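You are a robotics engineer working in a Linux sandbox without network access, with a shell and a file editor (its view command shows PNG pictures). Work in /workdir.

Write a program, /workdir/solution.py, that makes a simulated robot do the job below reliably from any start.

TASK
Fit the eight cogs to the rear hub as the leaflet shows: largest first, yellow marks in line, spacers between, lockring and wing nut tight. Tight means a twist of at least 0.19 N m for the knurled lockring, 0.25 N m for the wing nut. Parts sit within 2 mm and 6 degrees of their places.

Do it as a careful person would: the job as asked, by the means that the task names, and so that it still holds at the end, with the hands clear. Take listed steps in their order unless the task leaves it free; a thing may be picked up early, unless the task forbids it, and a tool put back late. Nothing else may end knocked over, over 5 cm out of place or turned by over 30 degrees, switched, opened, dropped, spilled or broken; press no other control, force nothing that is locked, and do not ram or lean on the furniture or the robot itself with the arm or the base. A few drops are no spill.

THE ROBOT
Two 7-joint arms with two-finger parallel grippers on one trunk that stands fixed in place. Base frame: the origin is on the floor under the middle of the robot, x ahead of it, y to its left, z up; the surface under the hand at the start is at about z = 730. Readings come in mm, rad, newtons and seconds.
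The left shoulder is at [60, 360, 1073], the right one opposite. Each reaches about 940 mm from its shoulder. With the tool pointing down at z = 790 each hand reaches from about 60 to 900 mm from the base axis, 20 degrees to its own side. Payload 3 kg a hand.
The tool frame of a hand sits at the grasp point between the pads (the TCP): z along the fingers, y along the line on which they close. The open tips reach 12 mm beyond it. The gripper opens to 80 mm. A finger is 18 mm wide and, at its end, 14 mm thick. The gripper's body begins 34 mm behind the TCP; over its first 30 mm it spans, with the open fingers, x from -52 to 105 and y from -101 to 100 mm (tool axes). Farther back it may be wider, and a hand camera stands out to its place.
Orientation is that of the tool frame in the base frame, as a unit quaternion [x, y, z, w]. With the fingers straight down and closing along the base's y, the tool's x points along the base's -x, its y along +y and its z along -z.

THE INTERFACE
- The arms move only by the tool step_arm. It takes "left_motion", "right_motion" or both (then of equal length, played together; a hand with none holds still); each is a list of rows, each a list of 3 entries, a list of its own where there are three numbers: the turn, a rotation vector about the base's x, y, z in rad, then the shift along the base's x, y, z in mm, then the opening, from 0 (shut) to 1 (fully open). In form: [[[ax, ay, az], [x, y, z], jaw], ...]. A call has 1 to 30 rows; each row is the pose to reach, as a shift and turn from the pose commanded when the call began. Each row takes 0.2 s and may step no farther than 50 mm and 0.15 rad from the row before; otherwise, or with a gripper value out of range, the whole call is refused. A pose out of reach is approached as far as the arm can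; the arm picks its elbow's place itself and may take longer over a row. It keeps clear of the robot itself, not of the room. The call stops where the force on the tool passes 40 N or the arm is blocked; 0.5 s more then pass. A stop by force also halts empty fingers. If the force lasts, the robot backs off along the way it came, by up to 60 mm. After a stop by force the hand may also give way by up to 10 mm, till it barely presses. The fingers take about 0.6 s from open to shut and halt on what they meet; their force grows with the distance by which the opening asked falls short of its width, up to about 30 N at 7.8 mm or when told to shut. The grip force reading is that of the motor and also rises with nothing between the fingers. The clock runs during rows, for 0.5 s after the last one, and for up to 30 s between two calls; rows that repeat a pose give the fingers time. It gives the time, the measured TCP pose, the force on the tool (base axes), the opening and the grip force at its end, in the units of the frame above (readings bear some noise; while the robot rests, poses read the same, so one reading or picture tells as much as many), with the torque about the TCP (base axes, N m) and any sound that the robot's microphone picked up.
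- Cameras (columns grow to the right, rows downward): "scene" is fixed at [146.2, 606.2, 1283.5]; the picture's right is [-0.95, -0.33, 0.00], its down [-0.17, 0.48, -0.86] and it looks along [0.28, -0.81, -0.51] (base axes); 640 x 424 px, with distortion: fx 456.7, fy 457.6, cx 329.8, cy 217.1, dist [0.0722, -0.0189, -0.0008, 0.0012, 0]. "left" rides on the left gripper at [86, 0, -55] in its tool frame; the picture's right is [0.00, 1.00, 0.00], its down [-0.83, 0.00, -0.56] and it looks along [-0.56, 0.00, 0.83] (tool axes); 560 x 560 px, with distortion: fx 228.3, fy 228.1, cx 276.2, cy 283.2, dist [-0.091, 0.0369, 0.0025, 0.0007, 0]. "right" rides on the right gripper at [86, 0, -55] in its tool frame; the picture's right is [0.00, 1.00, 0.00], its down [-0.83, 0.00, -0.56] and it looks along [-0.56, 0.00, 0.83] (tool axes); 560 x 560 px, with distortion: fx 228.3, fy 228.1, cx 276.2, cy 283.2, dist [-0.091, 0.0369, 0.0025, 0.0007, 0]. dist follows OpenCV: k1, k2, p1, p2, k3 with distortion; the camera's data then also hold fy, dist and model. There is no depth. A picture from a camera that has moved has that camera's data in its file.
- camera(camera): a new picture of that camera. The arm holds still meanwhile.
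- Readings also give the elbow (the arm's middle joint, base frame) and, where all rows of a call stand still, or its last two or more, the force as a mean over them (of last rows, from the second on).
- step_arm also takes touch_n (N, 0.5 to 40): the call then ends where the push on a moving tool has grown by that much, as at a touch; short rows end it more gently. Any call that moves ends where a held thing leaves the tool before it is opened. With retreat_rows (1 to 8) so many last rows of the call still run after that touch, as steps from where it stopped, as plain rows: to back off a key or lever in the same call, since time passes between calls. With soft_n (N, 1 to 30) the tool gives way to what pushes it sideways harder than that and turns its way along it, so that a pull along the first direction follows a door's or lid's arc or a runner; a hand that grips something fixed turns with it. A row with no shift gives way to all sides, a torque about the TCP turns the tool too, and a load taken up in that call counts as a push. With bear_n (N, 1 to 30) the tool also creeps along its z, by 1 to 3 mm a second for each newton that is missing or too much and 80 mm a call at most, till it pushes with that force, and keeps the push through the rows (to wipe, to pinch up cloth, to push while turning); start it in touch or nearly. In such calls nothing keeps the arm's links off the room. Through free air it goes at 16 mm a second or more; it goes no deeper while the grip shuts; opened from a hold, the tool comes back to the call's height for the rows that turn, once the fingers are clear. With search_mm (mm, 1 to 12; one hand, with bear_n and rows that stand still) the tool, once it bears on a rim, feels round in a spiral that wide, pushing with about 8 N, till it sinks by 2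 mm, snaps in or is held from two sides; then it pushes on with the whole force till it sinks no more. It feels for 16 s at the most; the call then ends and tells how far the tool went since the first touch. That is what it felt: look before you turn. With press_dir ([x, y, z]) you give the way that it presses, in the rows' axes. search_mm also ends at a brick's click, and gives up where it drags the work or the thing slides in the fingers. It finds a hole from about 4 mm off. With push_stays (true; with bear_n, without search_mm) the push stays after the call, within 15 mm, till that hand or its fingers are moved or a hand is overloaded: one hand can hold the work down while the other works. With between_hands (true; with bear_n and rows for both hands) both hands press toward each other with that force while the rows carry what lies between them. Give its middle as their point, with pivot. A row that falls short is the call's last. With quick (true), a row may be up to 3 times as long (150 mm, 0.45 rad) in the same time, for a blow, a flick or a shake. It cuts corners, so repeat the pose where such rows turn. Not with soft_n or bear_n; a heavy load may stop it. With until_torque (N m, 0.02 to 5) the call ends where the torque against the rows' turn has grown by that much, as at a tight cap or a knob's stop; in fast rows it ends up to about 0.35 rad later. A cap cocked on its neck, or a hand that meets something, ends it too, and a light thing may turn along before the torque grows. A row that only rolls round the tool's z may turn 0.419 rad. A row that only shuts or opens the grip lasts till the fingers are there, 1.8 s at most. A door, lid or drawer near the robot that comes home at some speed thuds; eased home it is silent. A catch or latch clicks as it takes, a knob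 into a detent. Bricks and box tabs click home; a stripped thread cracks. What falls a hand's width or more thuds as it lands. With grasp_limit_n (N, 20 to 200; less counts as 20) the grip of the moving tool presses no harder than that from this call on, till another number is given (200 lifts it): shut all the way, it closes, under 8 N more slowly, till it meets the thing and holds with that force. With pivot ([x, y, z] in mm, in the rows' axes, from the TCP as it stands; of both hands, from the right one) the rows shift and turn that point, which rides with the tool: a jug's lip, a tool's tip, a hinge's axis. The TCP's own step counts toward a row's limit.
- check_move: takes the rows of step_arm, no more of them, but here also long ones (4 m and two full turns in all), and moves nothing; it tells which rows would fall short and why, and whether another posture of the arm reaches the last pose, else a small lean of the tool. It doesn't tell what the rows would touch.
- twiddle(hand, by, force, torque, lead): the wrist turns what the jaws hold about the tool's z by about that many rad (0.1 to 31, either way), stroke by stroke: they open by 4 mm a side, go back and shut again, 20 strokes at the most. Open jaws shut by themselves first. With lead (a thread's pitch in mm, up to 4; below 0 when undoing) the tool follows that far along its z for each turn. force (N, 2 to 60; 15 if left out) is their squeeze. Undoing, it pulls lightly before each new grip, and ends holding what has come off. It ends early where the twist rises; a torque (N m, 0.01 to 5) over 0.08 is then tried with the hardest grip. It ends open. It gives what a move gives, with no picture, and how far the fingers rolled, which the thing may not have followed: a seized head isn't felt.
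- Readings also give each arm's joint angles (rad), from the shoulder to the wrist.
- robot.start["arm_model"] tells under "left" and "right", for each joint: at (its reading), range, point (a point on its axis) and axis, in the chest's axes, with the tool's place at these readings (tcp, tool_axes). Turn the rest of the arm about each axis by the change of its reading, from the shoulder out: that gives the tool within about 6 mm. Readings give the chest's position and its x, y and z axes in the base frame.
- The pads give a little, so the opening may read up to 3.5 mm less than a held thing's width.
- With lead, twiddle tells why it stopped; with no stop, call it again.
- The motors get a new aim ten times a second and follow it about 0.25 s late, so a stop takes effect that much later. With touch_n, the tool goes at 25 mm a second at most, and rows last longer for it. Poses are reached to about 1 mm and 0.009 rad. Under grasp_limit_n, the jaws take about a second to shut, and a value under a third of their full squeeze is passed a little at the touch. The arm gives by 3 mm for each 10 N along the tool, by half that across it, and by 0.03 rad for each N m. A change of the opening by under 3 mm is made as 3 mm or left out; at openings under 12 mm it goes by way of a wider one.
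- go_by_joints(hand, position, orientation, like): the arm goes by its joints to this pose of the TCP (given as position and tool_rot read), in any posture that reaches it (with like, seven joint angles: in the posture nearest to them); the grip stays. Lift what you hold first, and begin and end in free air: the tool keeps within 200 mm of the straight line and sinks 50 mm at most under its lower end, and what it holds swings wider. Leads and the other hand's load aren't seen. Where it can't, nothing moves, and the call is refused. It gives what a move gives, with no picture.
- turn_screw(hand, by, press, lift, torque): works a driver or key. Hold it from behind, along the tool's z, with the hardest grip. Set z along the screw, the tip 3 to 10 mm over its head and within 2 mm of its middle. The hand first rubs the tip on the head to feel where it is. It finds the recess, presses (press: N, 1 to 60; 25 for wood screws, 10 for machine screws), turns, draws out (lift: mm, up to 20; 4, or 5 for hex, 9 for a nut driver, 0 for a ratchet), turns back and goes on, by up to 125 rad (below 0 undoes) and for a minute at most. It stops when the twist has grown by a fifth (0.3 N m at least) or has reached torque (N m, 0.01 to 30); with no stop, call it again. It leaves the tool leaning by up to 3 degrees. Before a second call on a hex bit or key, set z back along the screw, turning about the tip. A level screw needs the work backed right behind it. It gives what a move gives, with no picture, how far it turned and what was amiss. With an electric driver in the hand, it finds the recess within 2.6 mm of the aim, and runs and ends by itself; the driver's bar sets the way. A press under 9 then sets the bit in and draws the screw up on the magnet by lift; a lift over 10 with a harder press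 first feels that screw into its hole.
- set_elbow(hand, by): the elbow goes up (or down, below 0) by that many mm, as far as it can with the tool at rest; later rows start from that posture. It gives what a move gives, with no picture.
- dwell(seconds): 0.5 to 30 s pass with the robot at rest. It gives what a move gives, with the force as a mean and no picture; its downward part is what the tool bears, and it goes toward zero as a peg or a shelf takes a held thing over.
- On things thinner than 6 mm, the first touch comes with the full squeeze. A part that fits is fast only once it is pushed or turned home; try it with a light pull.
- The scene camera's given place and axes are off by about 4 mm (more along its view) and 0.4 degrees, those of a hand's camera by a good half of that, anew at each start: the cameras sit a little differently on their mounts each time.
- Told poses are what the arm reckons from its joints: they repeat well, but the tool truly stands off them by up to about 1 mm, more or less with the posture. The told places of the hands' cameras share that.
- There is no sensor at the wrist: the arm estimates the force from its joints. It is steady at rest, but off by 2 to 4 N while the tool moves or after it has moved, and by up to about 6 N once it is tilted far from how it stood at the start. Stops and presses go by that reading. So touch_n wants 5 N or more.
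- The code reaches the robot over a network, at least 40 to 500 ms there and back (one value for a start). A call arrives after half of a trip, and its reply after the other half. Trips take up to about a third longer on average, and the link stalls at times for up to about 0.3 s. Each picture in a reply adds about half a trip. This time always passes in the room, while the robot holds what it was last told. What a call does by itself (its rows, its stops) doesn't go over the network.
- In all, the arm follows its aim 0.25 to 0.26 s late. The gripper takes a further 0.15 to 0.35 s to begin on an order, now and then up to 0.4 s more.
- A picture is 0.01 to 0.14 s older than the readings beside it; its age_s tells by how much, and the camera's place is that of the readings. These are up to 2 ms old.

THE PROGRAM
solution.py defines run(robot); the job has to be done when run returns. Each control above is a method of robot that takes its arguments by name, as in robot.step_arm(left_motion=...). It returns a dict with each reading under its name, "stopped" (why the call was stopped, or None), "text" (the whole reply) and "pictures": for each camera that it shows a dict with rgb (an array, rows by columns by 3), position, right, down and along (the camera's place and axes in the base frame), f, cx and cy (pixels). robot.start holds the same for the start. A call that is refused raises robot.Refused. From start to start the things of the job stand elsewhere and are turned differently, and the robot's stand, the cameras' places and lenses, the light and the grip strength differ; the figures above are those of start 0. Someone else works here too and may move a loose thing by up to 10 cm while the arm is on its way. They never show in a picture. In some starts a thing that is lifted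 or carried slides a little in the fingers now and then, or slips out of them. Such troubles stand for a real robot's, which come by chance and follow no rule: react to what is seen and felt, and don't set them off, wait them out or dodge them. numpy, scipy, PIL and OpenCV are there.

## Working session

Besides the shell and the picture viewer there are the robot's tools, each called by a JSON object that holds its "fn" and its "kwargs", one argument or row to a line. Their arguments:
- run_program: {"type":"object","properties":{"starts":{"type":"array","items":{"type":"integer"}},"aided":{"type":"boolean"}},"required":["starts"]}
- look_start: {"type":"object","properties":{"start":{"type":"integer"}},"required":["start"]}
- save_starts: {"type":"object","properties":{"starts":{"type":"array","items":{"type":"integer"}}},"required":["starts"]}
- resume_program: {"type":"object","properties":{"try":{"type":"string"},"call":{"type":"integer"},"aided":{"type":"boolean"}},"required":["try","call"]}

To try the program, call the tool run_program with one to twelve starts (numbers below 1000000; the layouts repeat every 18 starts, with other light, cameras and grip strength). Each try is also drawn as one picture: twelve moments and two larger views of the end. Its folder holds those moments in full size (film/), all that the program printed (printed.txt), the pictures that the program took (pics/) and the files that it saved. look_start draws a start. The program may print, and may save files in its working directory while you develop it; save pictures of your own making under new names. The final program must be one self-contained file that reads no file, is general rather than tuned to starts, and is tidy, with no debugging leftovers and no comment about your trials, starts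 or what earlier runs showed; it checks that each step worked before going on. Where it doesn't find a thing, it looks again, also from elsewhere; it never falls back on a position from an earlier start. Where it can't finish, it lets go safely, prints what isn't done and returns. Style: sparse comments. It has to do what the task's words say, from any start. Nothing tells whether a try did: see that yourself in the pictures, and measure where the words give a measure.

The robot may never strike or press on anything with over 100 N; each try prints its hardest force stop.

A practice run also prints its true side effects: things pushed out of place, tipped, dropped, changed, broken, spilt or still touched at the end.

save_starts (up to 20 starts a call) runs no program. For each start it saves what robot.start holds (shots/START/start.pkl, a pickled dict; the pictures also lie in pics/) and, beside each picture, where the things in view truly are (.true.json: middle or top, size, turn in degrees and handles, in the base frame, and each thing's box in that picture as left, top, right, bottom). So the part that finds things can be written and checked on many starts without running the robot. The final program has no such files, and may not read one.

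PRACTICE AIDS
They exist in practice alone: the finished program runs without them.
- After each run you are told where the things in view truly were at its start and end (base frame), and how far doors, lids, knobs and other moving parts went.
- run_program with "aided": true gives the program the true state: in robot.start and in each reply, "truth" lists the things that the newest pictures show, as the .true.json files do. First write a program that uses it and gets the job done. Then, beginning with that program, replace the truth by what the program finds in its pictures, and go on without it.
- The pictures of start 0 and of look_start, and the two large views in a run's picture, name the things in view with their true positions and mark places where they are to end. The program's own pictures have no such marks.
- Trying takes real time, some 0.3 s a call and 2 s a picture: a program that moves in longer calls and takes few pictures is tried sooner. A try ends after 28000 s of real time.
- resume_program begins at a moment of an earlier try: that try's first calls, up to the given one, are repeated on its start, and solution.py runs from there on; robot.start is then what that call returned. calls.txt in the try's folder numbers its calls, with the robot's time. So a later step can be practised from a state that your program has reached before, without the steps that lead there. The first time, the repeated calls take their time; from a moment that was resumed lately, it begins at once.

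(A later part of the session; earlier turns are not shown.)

```bash
cd /workdir; ls; ls src dev; wc -l src/*; cat dev/build.sh; cat dev/mk; cat dev/plan_n.py
```

```text
dev
pics
runs
shots
solution.py
src
start0
dev:
base.py
build.sh
bundle.py
cam.py
drops.py
ev
exp1.py
exp2.py
exp3.py
exp4.py
exp5.py
exp6.py
exp7.py
exp8.py
fit.py
foot.pkl
kin.py
lg
load.py
mk
mont.py
p.py
plan_0.py
plan_a.py
plan_n.py
pnp.py
pr
sm
strokes.py
survey.py
unused.py

src:
a_head.py
b_vision.py
c_parts.py
d_arm.py
e_plan.py
f_job.py
z_log.py
   87 src/a_head.py
  266 src/b_vision.py
  421 src/c_parts.py
  173 src/d_arm.py
  101 src/e_plan.py
  554 src/f_job.py
  109 src/z_log.py
 1711 total
#!/bin/bash
# build.sh [clean | expfile]
cd /workdir
cat src/[a-y]_*.py > /tmp/sol.py
if [ "$1" != clean ]; then
python3 - "$1" <<'P'
import sys
z=open('/workdir/src/z_log.py').read()
if sys.argv[1]: z=z.replace('#EXP',open(sys.argv[1]).read())
open('/tmp/sol.py','a').write(z)
P
fi
python3 -m py_compile /tmp/sol.py && cp /tmp/sol.py solution.py && wc -l solution.py
#!/bin/bash
# mk planfile : dev build with deliberate drops
cd /workdir
python3 -c "
import sys
open('/tmp/exp.py','w').write(open('dev/exp8.py').read().replace('#PLAN', open('$1').read() if '$1' else ''))"
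dev/build.sh /tmp/exp.py
MORE.append('tip_up')
def setup(n, robot):
    _S['limit'] = 520; _S['only'] = [NUT]; _S['n'] = 0
    rng = np.random.default_rng(n + 100 + SEED)
    def lu(self, arm, part, held):
        _S['n'] += 1
        print('UPRIGHT_IN_HAND', _S['n'] - 1)
        if _S['n'] > 3: raise TimeoutError
        start = arm.tool
        home = _S.setdefault('home', start.p + [15, 60, 0])
        arm.rise(rng.uniform(880, 945))
        arm.reach(Pose(raised(home, arm.tool.p[2]), sloping(rng.uniform(0, 360), rng.uniform(0, 15)) @ aim(-rng.uniform(-30, 90), 20)))
        arm.grip(OPEN); arm.grip(0)
        print('DROPPED'); raise Setback('dropped on purpose')
    Job.line_up = lu
    s0 = Job.search
    def search(self, parts):
        s0(self, parts)
        if NUT in parts and NUT not in self.places: print('LOST'); raise TimeoutError
    Job.search = search
SEED = 0
```

```bash
cd /workdir; cat src/a_head.py src/b_vision.py
```

```text
"""Fit eight cogs, their spacers, the lockring, sleeve, washer and wing nut to a rear hub."""
from functools import cached_property, lru_cache
from itertools import product

import cv2
import numpy as np
from scipy.optimize import linear_sum_assignment
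from scipy.spatial.transform import Rotation

X, Y, Z = np.eye(3)
UPRIGHT = np.eye(3)
DOWN = np.diag([-1.0, 1.0, -1.0])


def turn(axis, degrees):
    return Rotation.from_rotvec(np.radians(degrees) * np.asarray(axis, float)).as_matrix()


def rotvec(R):
    return Rotation.from_matrix(R).as_rotvec()


def sloping(side, degrees):
    """Axes whose z leans toward a side."""
    return turn(turn(Z, side)[:, 1], degrees)


def angle_between(R, other):
    return np.degrees(np.linalg.norm(rotvec(R @ other.T)))


def aim(yaw, tilt=0.0, roll=0.0):
    """Tool axes: fingers down, with the wrist leaning by tilt toward yaw."""
    return turn(Z, yaw) @ turn(Y, tilt) @ DOWN @ turn(Z, roll)


def unit(v):
    return v / (np.linalg.norm(v, axis=-1, keepdims=True) + 1e-12)


def wrap(degrees, period=360.0):
    return (degrees + period / 2) % period - period / 2


def heading(v):
    return np.degrees(np.arctan2(v[1], v[0]))


def lean(R):
    return np.degrees(np.arccos(np.clip(R[2, 2], -1, 1)))


def apart(a, b):
    return float(np.hypot(a[0] - b[0], a[1] - b[1]))


def raised(p, z):
    return np.array([p[0], p[1], z], float)


def lattice(*axes):
    return np.array(list(product(*axes)), float)


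def span(half, step):
    return np.arange(-half, half + step / 2, step)


class Pose:
    def __init__(self, p, R=UPRIGHT):
        self.p, self.R = np.array(p, float), R

    def __matmul__(self, other):
        return Pose(self.p + self.R @ other.p, self.R @ other.R)

    def inverse(self):
        return Pose(-self.p @ self.R, self.R.T)

    def place(self, points):
        return self.p + np.asarray(points, float) @ self.R.T

    def moved(self, shift):
        return Pose(self.p + shift, self.R)

    @property
    def yaw(self):
        return heading(self.R[:, 0])


# ---------------------------------------------------------------- pictures

BLUE, STEEL, WOOD, YELLOW, RED, BRASS = range(6)
# log(red / blue) and greenness of each colour, less those of the mat
TINTS = np.array([(0, 0.05), (0.47, 0.08), (1.05, 0.2), (2.2, 2.0), (1.3, -1.1), (1.45, 0.9)], np.float32)


class View:
    """A picture with the pose of its camera."""

    def __init__(self, picture, pose, rgb=None):
        self.picture, self.pose = picture, pose
        self.rgb = picture['rgb'] if rgb is None else rgb
        self.free = np.ones(self.rgb.shape[:2], np.float32)
        self.solids = []
        self.mat = np.zeros(2)

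    def project(self, points):
        lens = self.picture
        k1, k2, p1, p2, k3 = lens['dist']
        q = ((points - self.pose.p) @ self.pose.R).astype(np.float32)
        depth = np.maximum(q[..., 2], 1.0)
        x, y = np.clip(q[..., 0] / depth, -3, 3), np.clip(q[..., 1] / depth, -3, 3)
        r2 = x * x + y * y
        gain = 1 + r2 * (k1 + r2 * (k2 + r2 * k3))
        u = lens['f'] * (x * gain + 2 * p1 * x * y + p2 * (r2 + 2 * x * x)) + lens['cx'] - 0.5
        v = lens['fy'] * (y * gain + p1 * (r2 + 2 * y * y) + 2 * p2 * x * y) + lens['cy'] - 0.5
        return np.stack([u, v], -1).astype(np.float32)

    @cached_property
    def tone(self):
        return cv2.GaussianBlur(np.sqrt(self.rgb.astype(np.float32) * 255), (0, 0), 0.7)

    @cached_property
    def grain(self):
        return edge_field(self.tone)

    def sees(self, points):
        """1 where neither the frame, the hand nor a known upright cylinder hides a point."""
        seen = sample(self.free, self.project(points)[None])[0] > 0.99
        ray = self.pose.p - points
        level = ray[:, :2]
        for centre, radius, low, high in self.solids:
            first, last = (np.clip((z - points[:, 2]) / ray[:, 2], 0, 1) for z in (low, high))
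            offset = centre[:2] - points[:, :2]
            t = np.clip((offset * level).sum(1) / ((level * level).sum(1) + 1e-9), first, last)
            gap = np.linalg.norm(offset - t[:, None] * level, axis=1)
            seen &= (gap > radius - 0.3) | (points[:, 2] > high - 0.3)
        return seen.astype(np.float32)

    def blank(self, shape, hole=None):
        """Leave out what lies behind a convex shape, but for a hole through it."""
        cover = np.ones_like(self.free)
        for points, value in ((shape, 0), (hole, 1)):
            if points is not None:
                cv2.fillConvexPoly(cover, cv2.convexHull(np.round(self.project(points)).astype(np.int32)), value)
        self.free *= cover

    def tints(self, points):
        return tint(sample(self.tone, self.project(points)[None]))[0]

    def lightness(self, points):
        return np.median(sample(self.tone, self.project(points)[None])[0].mean(1)) + 1

    def shows(self, colour, points):
        """For each point, whether it has that colour."""
        return colour_of(self.tints(points) - self.mat) == colour

    def share(self, colour, points):
        seen = self.sees(points)
        return float(self.shows(colour, points) @ seen / max(seen.sum(), 0.25 * len(seen)))


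def tint(tone):
    red, green, blue = np.moveaxis(np.log(tone * tone / 255 + 3), -1, 0)
    return np.stack([red - blue, 3 * (green - (red + blue) / 2)], -1)


def colour_of(tints):
    return np.argmin([((tints - known) ** 2).sum(-1) for known in TINTS], 0)


def sample(image, uv, how=cv2.INTER_LINEAR):
    uv = np.asarray(uv, np.float32)
    return cv2.remap(image, uv[..., 0], uv[..., 1], how, borderMode=cv2.BORDER_CONSTANT)


def edge_field(tone, floor=4.0):
    """Edge direction as a doubled angle, near length 1 on any clear edge."""
    gx, gy = cv2.Sobel(tone, -1, 1, 0, scale=0.125), cv2.Sobel(tone, -1, 0, 1, scale=0.125)
    xx, yy, xy = (cv2.GaussianBlur(np.einsum('ijk,ijk->ij', a, b), (0, 0), 0.8)
                  for a, b in ((gx, gx), (gy, gy), (gx, gy)))
    return np.dstack([xx - yy, 2 * xy]) / (xx + yy + floor ** 2)[..., None]


class Outline:
    """Edges of a model: points, tangents (material on the left), the wall under each, and round shafts."""

    def __init__(self, points, tangents, wall=0.0, shafts=()):
        self.points, self.tangents, self.shafts = points, tangents, tuple(shafts)
        self.wall = np.zeros(len(points)) + wall

    def __add__(self, other):
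        return Outline(np.vstack([self.points, other.points]), np.vstack([self.tangents, other.tangents]),
                       np.hstack([self.wall, other.wall]), self.shafts + other.shafts)

    def thinned(self, count):
        step = 1 + len(self.points) // count
        return Outline(self.points[::step], self.tangents[::step], self.wall[::step], self.shafts)

    def lifted(self, by):
        return Outline(self.points + by * Z, self.tangents, self.wall,
                       [(radius, low + by, high + by) for radius, low, high in self.shafts])

    def at(self, pose, view):
        whole, eye = self, pose.inverse().place(view.pose.p)
        for (radius, low, high), side in product(self.shafts, (-1, 1)):
            graze = np.degrees(np.arccos(min(radius / np.hypot(eye[0], eye[1]), 1)))
            foot = turn(Z, heading(eye) + side * graze)[:, 0] * radius
            whole += line(foot + low * Z, foot + high * Z, int(high - low) // 2 + 2)
        return Outline(pose.place(whole.points), whole.tangents @ pose.R.T, whole.wall)


def join(outlines):
    return sum(outlines[1:], outlines[0])


def shaft(radius, low, high):
    return Outline(np.zeros((0, 3)), np.zeros((0, 3)), shafts=[(radius, low, high)])


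def arc(radius, angles, z=0.0, wall=0.0, hole=False):
    """Edge at radius(angle), or at a fixed radius, round the z axis."""
    def point(a):
        r = radius(a) if callable(radius) else radius
        return np.stack([r * np.cos(a), r * np.sin(a), z + 0 * a], -1)
    return Outline(point(angles), unit(point(angles + 1e-4) - point(angles - 1e-4)) * (-1 if hole else 1), wall)


def circle(radius, z=0.0, wall=0.0, hole=False):
    return arc(radius, np.linspace(0, 2 * np.pi, int(16 + 2.5 * radius), endpoint=False), z, wall, hole)


def line(a, b, count, wall=0.0):
    a, b = np.array(a, float), np.array(b, float)
    return Outline(np.linspace(a, b, count), np.tile(unit(b - a), (count, 1)), wall)


def trace(view, outline, up):
    """Where an outline lies in a picture: pixels, normals and how far each can be trusted."""
    uv = view.project(outline.points)
    along = unit(view.project(outline.points + 0.3 * outline.tangents) - uv)
    sight = view.pose.p - outline.points
    facing = np.maximum((np.cross(outline.tangents, up) * sight).sum(1), 0)
    wall = facing * outline.wall * view.picture['f'] / (sight * sight).sum(1)
    trust = 1 / (1 + (wall / 0.5) ** 2) + 0.4 * np.clip((wall - 3) / 2, 0, 1)
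    return uv, np.stack([along[:, 1], -along[:, 0]], 1), trust * view.sees(outline.points)


def doubled(normal):
    return np.stack([normal[:, 0] ** 2 - normal[:, 1] ** 2, 2 * normal[:, 0] * normal[:, 1]], 1)


def match(view, outline, pose, shifts):
    """For each shift of the pose, how much of the outline lies near edges of the right direction."""
    placed = outline.at(pose, view)
    _, normal, trust = trace(view, placed, pose.R[:, 2])
    found = sample(view.grain, view.project(placed.points + shifts[:, None]))
    return np.einsum('snk,nk->s', found, doubled(normal) * trust[:, None]) / max(trust.sum(), 0.2 * len(trust))


def hunt(views, outline, poses, shifts):
    """The best of all shifts of all poses."""
    sparse = outline.thinned(150)
    scores = np.array([sum(match(view, sparse, pose, shifts) for view in views) for pose in poses])
    i, k = np.unravel_index(scores.argmax(), scores.shape)
    return poses[i].moved(shifts[k])


def nearest_edges(view, uv, normal, reach):
    steps = span(reach + 1, 0.25)
    across = np.stack([-normal[:, 1], normal[:, 0]], 1)
    profile = sum(sample(view.tone, (uv + k * across)[:, None] + steps[:, None] * normal[:, None], cv2.INTER_CUBIC)
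                  for k in (-0.7, 0, 0.7)) / 3
    slope = np.linalg.norm(profile[:, 4:] - profile[:, :-4], axis=2)
    before, here, after = slope[:, :-2], slope[:, 1:-1], slope[:, 2:]
    steps = steps[3:-3]
    peaks = np.where((here >= before) & (here > after), here, 0)
    best = np.arange(len(uv)), np.argmax(peaks * np.exp(-0.5 * (steps / reach) ** 2), 1)
    bend = np.minimum(before[best] - 2 * here[best] + after[best], -1e-6)
    return steps[best[1]] + 0.25 * np.clip(0.5 * (before[best] - after[best]) / bend, -1, 1), peaks[best]


def agreement(view, outline, pose):
    """The share of the outline that lies right on edges of the picture."""
    uv, normal, trust = trace(view, outline.at(pose, view), pose.R[:, 2])
    gap, _ = nearest_edges(view, uv, normal, 1.5)
    along = np.clip(1.5 * (sample(view.grain, uv[None])[0] * doubled(normal)).sum(1), 0, 1)
    return float(trust @ (along * np.exp(-(gap / 0.8) ** 2)) / max(trust.sum(), 0.2 * len(trust)))


def fit(views, outline, pose, slack, reaches=(3, 2, 1.5, 1.5)):
    """Pull a pose onto the edges. slack: how far it may be off in x, y, z (mm) and about them (degrees)."""
    slack = np.array(slack, float) + 1e-4
    gone = np.zeros(6)
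    for reach in reaches:
        slopes, gaps, weights = [], [], []
        for view in views:
            placed = outline.at(pose, view)
            moves = list(np.eye(3)) + [np.radians(np.cross(axis, placed.points - pose.p)) for axis in np.eye(3)]
            uv, normal, trust = trace(view, placed, pose.R[:, 2])
            gap, strength = nearest_edges(view, uv, normal, reach)
            slopes.append(np.stack([((view.project(placed.points + 0.2 * move) - uv) * normal).sum(1) / 0.2
                                    for move in moves], 1))
            gaps.append(gap)
            weights.append(trust * np.minimum(strength / 10, 1) ** 2)
        slopes, gaps, weights = np.vstack(slopes), np.hstack(gaps), np.hstack(weights)
        step = np.zeros(6)
        for power in (1, 1, 2, 2, 2):
            weighed = slopes.T * (weights / (1 + ((gaps - slopes @ step) / (0.3 * reach)) ** 2) ** power)
            step = np.linalg.solve(weighed @ slopes + np.diag(slack ** -2), weighed @ gaps - gone / slack ** 2)
        gone += step
        pose = Pose(pose.p + step[:3], Rotation.from_rotvec(np.radians(step[3:])).as_matrix() @ pose.R)
    return pose


def finger_outline(width):
    edges = []
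    for side in (-1, 1):
        def at(x, y, z):
            return x, side * (width / 2 + y), z
        edges += [line(at(8.75, 9.4, -4), at(8.75, 9.4, 9), 24), line(at(8.75, 14.6, -4), at(8.75, 14.6, 9), 12),
                  line(at(8.75, 10.2, 10), at(8.75, 13.8, 10), 10), line(at(8.75, 17, -7), at(8.75, 26, -20.2), 12),
                  line(at(7, 8.5, -5.5), at(-7, 8.5, -5.5), 24)]
    return join(edges)


class Eye:
    """A hand camera, set right on its mount by the look of the hand's own fingers."""

    def __init__(self, picture, tool):
        axes = np.array([picture['right'], picture['down'], picture['along']], float).T
        self.told = self.mount = tool.inverse() @ Pose(picture['position'], Rotation.from_matrix(axes).as_matrix())
        self.mat = np.zeros(2)

    def calibrate(self, pictures, width):
        view = View(pictures[0], self.told, np.mean([p['rgb'] for p in pictures], 0))
        fingers = finger_outline(width)
        shifts = lattice(span(6, 0.75), span(6, 0.75), span(12, 1.5)) @ self.told.R.T
        seen = fit([view], fingers, hunt([view], fingers, [Pose([0, 0, 0])], shifts), (9, 9, 9, 0, 0, 0))
        self.mount = self.told.moved(-seen.p)

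    def view(self, picture, tool, width):
        view = View(picture, tool @ self.mount)
        view.mat = self.mat
        view.free[:4] = view.free[-4:] = view.free[:, :4] = view.free[:, -4:] = 0
        shapes = [lattice((-25, 25), span(100, 25), (-36, -60))]
        for side in (-1, 1):
            tip, neck, knee = (lattice((-9.5, 9.5), side * (width / 2 + np.array(y)), z) for y, z in
                               (((-0.5, 15.5), (-6.5, 11)), ((8, 17), (-5,)), ((14, 28), (-21, -36))))
            shapes += [tip, np.vstack([neck, knee])]
        for shape in shapes:
            view.blank(tool.place(shape))
        return view
```

```bash
cd /workdir; cat src/c_parts.py
```

```text
# ---------------------------------------------------------------- parts

TABLE = 730.0
MAT = TABLE + 9
BLOCK_TOP = TABLE + 23
FLANGE_TOP = TABLE + 98.5
FIRST_SEAT = TABLE + 105
FREEHUB_TOP = TABLE + 140.5
AXLE_TOP = TABLE + 176.5
OPEN = 80.0
CLEAR = 0.42  # the least quality of a sighting that counts
WORKSPACE = ((200, 800), (-620, 480))
TOOTH = ((0, 1.2, 1.5, 2.0, 2.5, 3.0, 3.5, 4.0, 4.5, 5.0, 5.5, 6.4),
         (1.45, 1.45, 0.8, -0.3, -1.4, -2.27, -2.9, -3.55, -3.9, -4.05, -4.17, -4.25))


class Part:
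    """A ring with its origin in the middle. stand and seat: its height on the tray and on the hub."""
    teeth = 0
    holds = ((0, 9.0),)  # lean of the hand, and height of the TCP over the middle
    sides = range(0, 360, 15)  # turns of the hand about it
    stroke = 0.0  # of threaded parts: rad to a stroke
    plain = 0.3  # the least quality with which it counts as seen on the hub

    def __init__(self, name, radius, bore, height, colour, stand, seat):
        self.name, self.radius, self.bore, self.height, self.colour = name, radius, bore, height, colour
        self.stand, self.seat = stand, seat
        self.width, self.splined = 2 * radius, bore > 15
        self.rims = (bore, radius)
        self.face = (bore + radius) / 2
        self.entry = (FREEHUB_TOP if bore > 8 else AXLE_TOP) + height / 2
        self.outline = circle(radius, height / 2, height) + circle(bore, height / 2, height, hole=True)
        if height > 5:
            self.outline += shaft(radius, 2 - height / 2, height / 2 - 1)

    def edges(self, pose):
        return self.on_side if toppled(pose) else self.outline

    def spins(self, pose):
        """The turns about the upright that a search has to tell apart."""
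        return np.arange(0, 360, 10) if toppled(pose) else [0]

    def face_on(self, view, pose):
        """The pose, turned about its axis to what the picture shows."""
        return pose

    def looks_right(self, view, pose):
        return view.share(self.colour, pose.place(circle(self.face, self.height / 2).points))

    def lit_inside(self, view, pose):
        """1 if the middle is as light as the face, as with a peg in it; 0 if it is a dark bore."""
        middle, face = (view.lightness(pose.place(circle(r, self.height / 2).points)) for r in (2.5, self.face))
        return np.clip((middle / face - 0.62) / 0.22, 0, 1)

    def quality(self, view, pose):
        edges = self.edges(pose)
        shape = (agreement(view, edges, pose) + match(view, edges, pose, np.zeros((1, 3)))[0]) / 2
        return shape * min(1.0, 0.2 + self.looks_right(view, pose))

    def guesses(self, views, area, z, fallen):
        spots = ring_spots(views, area, z + self.height / 2, self.rims, self.colour, self.face)
        return [Pose(raised(xy, z)) for xy in spots]

    def grip_yaws(self, pose):
        return heading(pose.R[:, 2]) + np.array([0, 180]) if toppled(pose) else pose.yaw + np.array(self.sides)

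    def handle(self, pose):
        """Where the fingers take it, and how wide it is there."""
        return pose.p, self.width

    def depth(self, pose):
        """How far under its middle it rests."""
        return self.radius if toppled(pose) else self.height / 2

    def support(self, pose):
        """What it lies on in the tray, as upright cylinders (middle, radius, top)."""
        return []

    def bulk(self, pose):
        return [(pose.p, self.radius, pose.p[2] + self.height / 2)]


def bearing(view, colour, pose, radii, z, order=1):
    """Turn about the pose's axis toward a patch of colour, and the share of a circle that the patch takes."""
    angles = np.radians(np.arange(0, 360, 3))
    points = pose.place(np.vstack([arc(r, angles, z).points for r in radii]))
    phase = np.tile(np.exp(1j * order * angles), len(radii))
    mean = np.mean(phase * view.shows(colour, points) * view.sees(points))
    return np.degrees(np.angle(mean)) / order, abs(mean)


class Cog(Part):
    """x runs along the yellow mark."""

    def __init__(self, teeth, seat):
        radius, pitch = 6.35 / np.sin(np.pi / teeth), 2 * np.pi / teeth
        super().__init__(f'{teeth}-tooth cog', radius + 1.45, 16.5, 1.6, STEEL, TABLE + 32, seat)
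        self.teeth, self.width = teeth, 2 * self.radius * np.cos(np.radians(10))
        self.rims, self.face, self.sides = (16.5,), 19.0, range(0, 360, 10 if self.width > OPEN else 20)
        self.holds = ((0, -8.8),) if self.width > OPEN else ((34, 7.5),) if seat < FREEHUB_TOP - 7 else ((0, 8.3),)

        def rim(a):
            return radius + np.interp(abs(wrap(a - np.pi / 2, pitch)) * radius, *TOOTH)
        flank = np.array([0.5, 1.75, 2.2, 2.7, 3.3, 4.2, 5.2]) / radius
        flank = np.hstack([-flank[::-1], flank, pitch / 2])
        splines = np.arange(9)[:, None] * 40.0
        self.outline = (arc(rim, (np.pi / 2 + np.arange(teeth)[:, None] * pitch + flank).ravel(), 0.8, 1.6)
                        + arc(16, np.radians(splines + [-3, 3]).ravel(), 0.8, 1.6, hole=True)
                        + arc(17, np.radians(splines + [14, 20, 26]).ravel(), 0.8, 1.6, hole=True))
        self.outline.points[:, :2] *= 1.025  # bright steel looks a little larger than it is

    def spins(self, pose):
        return np.arange(-3, 4) * 360 / self.teeth / 7

    def yellowness(self, view, pose):
        """How yellow the face is toward each tooth's turn, against the rest of it."""
        angles = np.arange(self.teeth) * 2 * np.pi / self.teeth
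        points = pose.place(np.vstack([arc(r, angles, 0.8).points for r in np.linspace(18, self.radius - 6.5, 4)]))
        green = view.tints(points)[:, 1].reshape(4, -1)
        return ((green - np.median(green)) * view.sees(points).reshape(4, -1)).mean(0)

    def face_on(self, view, pose):
        yellow = self.yellowness(view, pose)
        return Pose(pose.p, pose.R @ turn(Z, yellow.argmax() * 360 / self.teeth)) if yellow.max() > 0.15 else pose

    def support(self, pose):
        return [(pose.p, 20, pose.p[2] - 1), (pose.p, 15, pose.p[2] + 5)]


class Spacer(Part):
    """On the tray, x runs along the bar that it lies on."""

    def __init__(self, number, seat):
        super().__init__(f'spacer {number}', 21, 17.5, 3, RED, TABLE + 26.5, seat)
        self.holds = ((34, 7.5),) if seat < FREEHUB_TOP - 7 else ((0, 7.8),)

    def face_on(self, view, pose):
        return Pose(pose.p, pose.R @ turn(Z, bearing(view, WOOD, pose, (9, 12), -1.5, 2)[0]))

    def support(self, pose):
        return [(p, 7, pose.p[2] - 1.5) for p in pose.place(lattice((-17, -6, 6, 17), [0], [0]))]


class Lockring(Part):
    """Once it is tight, the pads slide on its knurl, and off it in a long stroke."""
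    holds = ((0, 9.5), (20, 10.0), (34, 10.0))
    stroke, late_stroke, clear, lowest, twist, running = 4.6, 1.45, 52, TABLE + 153.7, 0.2, {}


class Sleeve(Part):
    """It stands, or it lies with x up."""
    holds = ((20, 10.0), (34, 10.0), (50, 10.0), (0, 9.0))
    ends = np.radians(np.arange(-70, 71, 10))
    on_side = arc(9, ends, 9) + arc(9, ends, -9) + shaft(9, -8, 8) + shaft(9, -7, 7)

    def looks_right(self, view, pose):
        if toppled(pose):
            back = pose.place(np.vstack([arc(9, self.ends[3:-3], z).points for z in (-4, 0, 4)]))
            shading = np.linalg.norm(sample(view.grain, view.project(back)[None])[0], axis=1) * view.sees(back)
            return view.share(STEEL, back) * min(shading.mean() / 0.55, 1) ** 2 - 0.3
        on_tray = pose.p[2] < BLOCK_TOP + 12
        return super().looks_right(view, pose) - on_tray * self.lit_inside(view, pose)

    def guesses(self, views, area, z, fallen):
        spots = ring_spots(views, area, z, (9.5, 10.5), STEEL, 4.0) if fallen else []
        return super().guesses(views, area, z, fallen) + [Pose(raised(xy, z), turn(Y, -90)) for xy in spots]


class Washer(Part):
    holds = ((0, 4.0), (20, 5.0))
    plain = 0.56  # the top of the sleeve looks much like it

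    def looks_right(self, view, pose):
        steel = super().looks_right(view, pose)
        if abs(pose.p[2] - MAT) < 4:
            return steel - view.share(WOOD, pose.place(circle(2.5, 1).points))
        return steel * (self.lit_inside(view, pose) if abs(pose.p[2] - self.stand) < 4 else 1)

    def support(self, pose):
        return [(pose.p, 7, pose.p[2] + 5)]


class WingNut(Part):
    """x runs along the wings. Toppled, it lies on both wing tips, or on its boss, on which it can roll."""
    holds, sides = ((0, 8.5), (20, 11.0), (34, 11.0)), (0, 180)
    stroke, late_stroke, clear, lowest, twist = np.pi, np.pi, 68, TABLE + 177, 0.36
    running = {'rate': 0.15, 'until_torque': 0.42}
    wing = np.insert([(11, -5.3), (21.5, 0), (27.5, 6.5), (28, 11), (25, 15), (20, 15.3), (11, 7)], 1, 1.0, axis=1)
    on_side = join([line(a, b, 5) for corners in (wing, wing * [-1, 1, 1]) for a, b in zip(corners, corners[1:])]
                   + [arc(10, np.radians(np.arange(20, 161, 10)), z) for z in (-6, 6)])

    def face_on(self, view, pose):
        if toppled(pose):
            return fit([view], self.on_side, pose, (3, 3, 0, 8, 8, 8), (5, 4, 3, 3, 2, 1.5, 1.5))
        return Pose(pose.p, pose.R @ turn(Z, bearing(view, BRASS, pose, (15, 18, 21, 24), 9, 2)[0]))

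    def looks_right(self, view, pose):
        if toppled(pose):
            return view.share(BRASS, pose.place([(x, 1.5, z + 0.6 * abs(x)) for x in (-23, -19, -15, 15, 19, 23)
                                                 for z in (-8, -6, -4)]))
        return super().looks_right(view, pose)

    def guesses(self, views, area, z, fallen):
        spots = patches(views, area, z + 4.6, BRASS) if fallen else []
        lying = [Pose(raised(xy, z + 4.6), turn(X, angle)) for xy in spots for angle in (90, 126)]
        return super().guesses(views, area, z, fallen) + lying

    def handle(self, pose):
        return (pose.place([0, 0, 12.5]), 53.3) if toppled(pose) else super().handle(pose)

    def bulk(self, pose):
        return [(p, 10, pose.p[2] + 16) for p in pose.place(lattice((-18, 0, 18), [0], [0]))]


def toppled(pose):
    return lean(pose.R) > 60


def askew(pose):
    return 6 < lean(pose.R) <= 60


COGS = [Cog(teeth, FIRST_SEAT + 4.6 * k) for k, teeth in enumerate((21, 19, 17, 16, 15, 14, 13, 12))]
SPACERS = [Spacer(k + 1, FIRST_SEAT + 2.3 + 4.6 * k) for k in range(7)]
LOCKRING = Lockring('lockring', 20.3, 10.2, 14, STEEL, MAT + 7, TABLE + 142)
SLEEVE = Sleeve('sleeve', 9, 5.1, 18, STEEL, MAT + 9, TABLE + 151.5)
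WASHER = Washer('washer', 11, 5.2, 2, STEEL, TABLE + 22, TABLE + 161.5)
NUT = WingNut('wing nut', 10, 5, 12, BRASS, MAT + 6, TABLE + 168.5)
ORDER = [part for pair in zip(COGS, SPACERS) for part in pair] + [COGS[-1], LOCKRING, SLEEVE, WASHER, NUT]

# the hub's frame: origin on top of the freehub, x toward its yellow stripe
BLOCK = join([line(raised(a, BLOCK_TOP - FREEHUB_TOP), raised(b, BLOCK_TOP - FREEHUB_TOP), 28) for a, b in
              (((-45, -56), (-45, 56)), ((45, -56), (45, 56)), ((-41, 60), (41, 60)), ((-41, -60), (41, -60)))])
SPINDLE = (circle(14.25, 0, 10, hole=True) + circle(16.6, 0, 30) + circle(8, 2.5, 10) + shaft(17, -30, -1)
           + circle(4.3, AXLE_TOP - FREEHUB_TOP) + circle(4.3, AXLE_TOP - FREEHUB_TOP) + shaft(5, 4, 34))
HUB = BLOCK + SPINDLE + circle(29, FLANGE_TOP - FREEHUB_TOP, 3)


# ---------------------------------------------------------------- finding things

def around(p, reach):
    return (int(p[0] - reach), int(p[0] + reach)), (int(p[1] - reach), int(p[1] + reach))


def overlap(area, other, margin=0):
    return tuple((max(a, c - margin), min(b, d + margin)) for (a, b), (c, d) in zip(area, other))


def plan(view, area, z):
    """The picture redrawn from above at height z, one pixel to the millimetre, and where it is valid."""
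    xs, ys = np.meshgrid(*(np.arange(*side, dtype=np.float32) for side in area), indexing='ij')
    uv = view.project(np.dstack([xs, ys, np.full_like(xs, z)]))
    return sample(view.tone, uv, cv2.INTER_CUBIC), cv2.erode(sample(view.free, uv), np.ones((5, 5)))


def ring_map(views, area, z, rims, colour=None, face=0.0):
    """How well circles at height z, with a colour at the radius face, fit round each point of an area."""
    steps = span(int(max(*rims, face)) + 3, 1.0)
    offset = steps + 1j * steps[:, None]

    def band(radii):
        weight = sum(np.exp(-0.5 * ((abs(offset) - r) / 0.7) ** 2) for r in radii)
        return (weight / weight.sum()).astype(np.float32)
    want = (band(rims) * np.exp(2j * np.angle(offset))).astype(np.complex64)
    field = seen = coloured = 0
    for view in views:
        tone, valid = plan(view, area, z)
        field += edge_field(tone) * valid[..., None]
        seen += valid
        coloured += valid if colour is None else valid * (colour_of(tint(tone) - view.mat) == colour)
    count = np.maximum(cv2.filter2D(seen, -1, band(rims)) + 0.3, 1)
    edges = cv2.filter2D(field[..., 0], -1, want.real) + cv2.filter2D(field[..., 1], -1, want.imag)
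    return edges / count * np.minimum(0.1 + cv2.filter2D(coloured, -1, band([face])) / count, 1)


def peaks(score, area, count, floor):
    tops = np.argwhere((score == cv2.dilate(score, np.ones((11, 11)))) & (score > floor))
    return tops[np.argsort(-score[tuple(tops.T)])][:count] + [area[0][0], area[1][0]]


def painted(views, area, z, colour):
    """For each point of an area at height z, in how many views it has that colour."""
    plans = [(view, *plan(view, area, z)) for view in views]
    return sum(valid * (colour_of(tint(tone) - view.mat) == colour) for view, tone, valid in plans)


def patches(views, area, z, colour):
    return peaks(cv2.GaussianBlur(painted(views, area, z, colour), (0, 0), 6), area, 3, 0.3)


def in_sight(view, p, radius):
    return view.sees(p + circle(radius).points).mean()


def best_view(views, p, radius):
    return max(views, key=lambda view: in_sight(view, p, radius) ** 2 / np.linalg.norm(view.pose.p - p))


def pin_down(view, part, pose, reach=3.0):
    """How well a part shows near a guess at the right height, and its pose."""
    axis = Z if toppled(pose) else pose.R[:, 2]
    turns = [Pose(pose.p, turn(axis, spin) @ pose.R) for spin in part.spins(pose)]
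    pose = hunt([view], part.edges(pose), turns, lattice(span(reach, 1), span(reach, 1), [0]))
    play = 2 * askew(pose)
    pose = fit([view], part.edges(pose), pose, (3, 3, play, play, play, 5 if len(turns) > 1 else 0))
    pose = part.face_on(view, pose)
    return part.quality(view, pose), pose


def tumbled(views, part, groups, shifts):
    """Quality and pose of a ring at any slope, from two views. Each group of guesses gets its own try."""
    found = []
    for guesses in groups:
        turns = [Pose(pose.p, pose.R @ turn(Z, spin)) for pose in guesses for spin in part.spins(pose)]
        pose = hunt(views, part.outline, turns, shifts)
        pose = fit(views, part.outline, pose, (2, 2, 3, 6, 6, 4 * bool(part.teeth)), (4, 3, 3, 2, 2, 1.5, 1.5))
        weights = np.array([in_sight(view, pose.p, part.radius) * max(unit(view.pose.p - pose.p) @ pose.R[:, 2], 0.05)
                            for view in views])
        quality = weights @ [part.quality(view, pose) for view in views] / max(weights.sum(), 0.8)
        found.append((quality, part.face_on(views[weights.argmax()], pose)))
    return max(found, key=lambda sighting: sighting[0])


def leaning(views, part, p):
    """A ring that leans on something near p."""
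    up = np.mean([view.pose.p for view in views], 0) - p
    slopes = ((12, 0), (22, -15), (22, 15), (32, -15), (32, 15))
    groups = [[Pose(p, sloping(side + off, angle)) for angle, off in slopes] for side in range(0, 360, 60)]
    shifts = lattice(span(1.5, 1.5), span(1.5, 1.5), span(13.5, 3)) @ [X, Y, up / up[2]]
    return tumbled(views, part, [[Pose(p)], *groups], shifts)


def hanging(views, part, hub):
    """A ring round the axle that lies on the freehub, or hangs over its edge."""
    def hung(side, angle):
        out = min(part.bore * np.cos(np.radians(angle)) - 5, 0.6 * angle) * turn(Z, side)[:, 0]
        return Pose(raised(hub.p + out, part.entry - angle / 9), sloping(side, angle) @ hub.R)
    groups = [[hung(side + off, angle) for angle in (0, 10, 20, 30, 39, 48) for off in (-15, 0, 15)]
              for side in range(0, 360, 45)]
    return tumbled(views, part, groups, lattice(*[span(1.2, 1.2)] * 3))


@lru_cache(maxsize=8)
def ring_spots(views, area, z, rims, colour, face):
    return peaks(ring_map(views, area, z, rims, colour, face), area, 10, 0.12)


def sightings(views, part, area, fallen):
    """Quality and pose of whatever looks like the part, on its stand or fallen onto something."""
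    heights = {part.stand} | {floor + part.height / 2 for floor in (MAT, TABLE, BLOCK_TOP) if fallen}
    guesses = [(best_view(views, pose.p, part.radius), pose)
               for z in heights for pose in part.guesses(tuple(views), area, z, fallen)]
    found = [pin_down(view, part, pose) for view, pose in guesses if in_sight(view, pose.p, part.radius) > 0.55]
    if fallen and part.splined and len(views) > 1:
        aslant = [leaning(views, part, pose.p) for pose in part.guesses(tuple(views), area, MAT + 14, fallen)[:7]]
        found += [(quality - 0.04, pose) for quality, pose in aslant if askew(pose) or pose.p[2] > part.stand + 4]
    return found


def allot(claims):
    """Settle claims of (quality, part, pose) so that each spot goes to one part."""
    spots, table = [], {}
    for quality, part, pose in sorted(claims, key=lambda claim: -claim[0]):
        same = [k for k, (p, radius) in enumerate(spots) if apart(p, pose.p) < (12 if askew(pose) else radius)]
        if not same:
            spots.append((pose.p, 12 if askew(pose) else max(part.radius, 14)))
        table.setdefault((ORDER.index(part), same[0] if same else len(spots) - 1), (quality, pose))
    worth = np.zeros((len(ORDER), len(spots)))
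    for cell, (quality, _) in table.items():
        worth[cell] = quality - CLEAR / 2
    return {ORDER[cell[0]]: table[cell] for cell in zip(*linear_sum_assignment(-worth)) if cell in table}


def hub_spot(views, area):
    score = sum(ring_map(views, area, z, rims) for z, rims in
                ((FLANGE_TOP, (29,)), (FREEHUB_TOP, (14.25, 16.75)), (AXLE_TOP, (4.3,)), (TABLE + 47, (29,))))
    return raised(peaks(score, area, 1, -np.inf)[0], FREEHUB_TOP)


def hub_edges(mounted, coarse=False):
    edges = HUB if coarse else SPINDLE
    return join([edges] + [part.outline.lifted(part.seat - FREEHUB_TOP) for part in mounted[-3:]
                           if coarse or part.seat > FREEHUB_TOP])


def hub_solids(hub, mounted):
    fixed = [(29, TABLE + 44, TABLE + 47), (11, TABLE + 47, FLANGE_TOP), (29, FLANGE_TOP - 3, FLANGE_TOP),
             (16.5, FLANGE_TOP, FREEHUB_TOP), (4.9, FREEHUB_TOP, AXLE_TOP - 0.5)]
    fitted = [(part.radius - (3 if part.teeth else 0), part.seat - part.height / 2, part.seat + part.height / 2)
              for part in mounted]
    return [(hub.p, *solid) for solid in fixed + fitted]


def mat_area(views):
    blue = np.uint8(painted(views, WORKSPACE, MAT, BLUE) > 0.5)
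    count, labels = cv2.connectedComponents(cv2.morphologyEx(blue, cv2.MORPH_OPEN, np.ones((9, 9))))
    if count < 2:
        return WORKSPACE
    inside = np.argwhere(labels == 1 + np.bincount(labels.ravel())[1:].argmax()) + [WORKSPACE[0][0], WORKSPACE[1][0]]
    return tuple(map(tuple, np.percentile(inside, (0.2, 99.8), axis=0).T.astype(int).tolist()))


def leaflet_foot(views, mat):
    """For places along y, the x at which the bare table behind the mat ends."""
    (_, edge), (first, last) = mat
    area = ((edge + 12, edge + 150), (first, last))
    covered = 0
    for view in views:
        tone, valid = plan(view, area, TABLE)
        covered += valid * np.where(colour_of(tint(tone) - view.mat) == WOOD, -1, 1)
    covered = cv2.blur(np.float32(covered >= 0), (15, 9)) > 0.6
    covered[-1] = True
    foot = cv2.erode(np.float32(covered.argmax(0))[None], np.ones((1, 41)))[0]
    return np.arange(first, last), edge + 10 + foot


def mat_tint(views, centre):
    points = np.vstack([raised(centre, MAT) + circle(radius).points for radius in (75, 90, 105)])
    return np.median(np.vstack([view.tints(points)[view.sees(points) > 0] for view in views]), 0)
```

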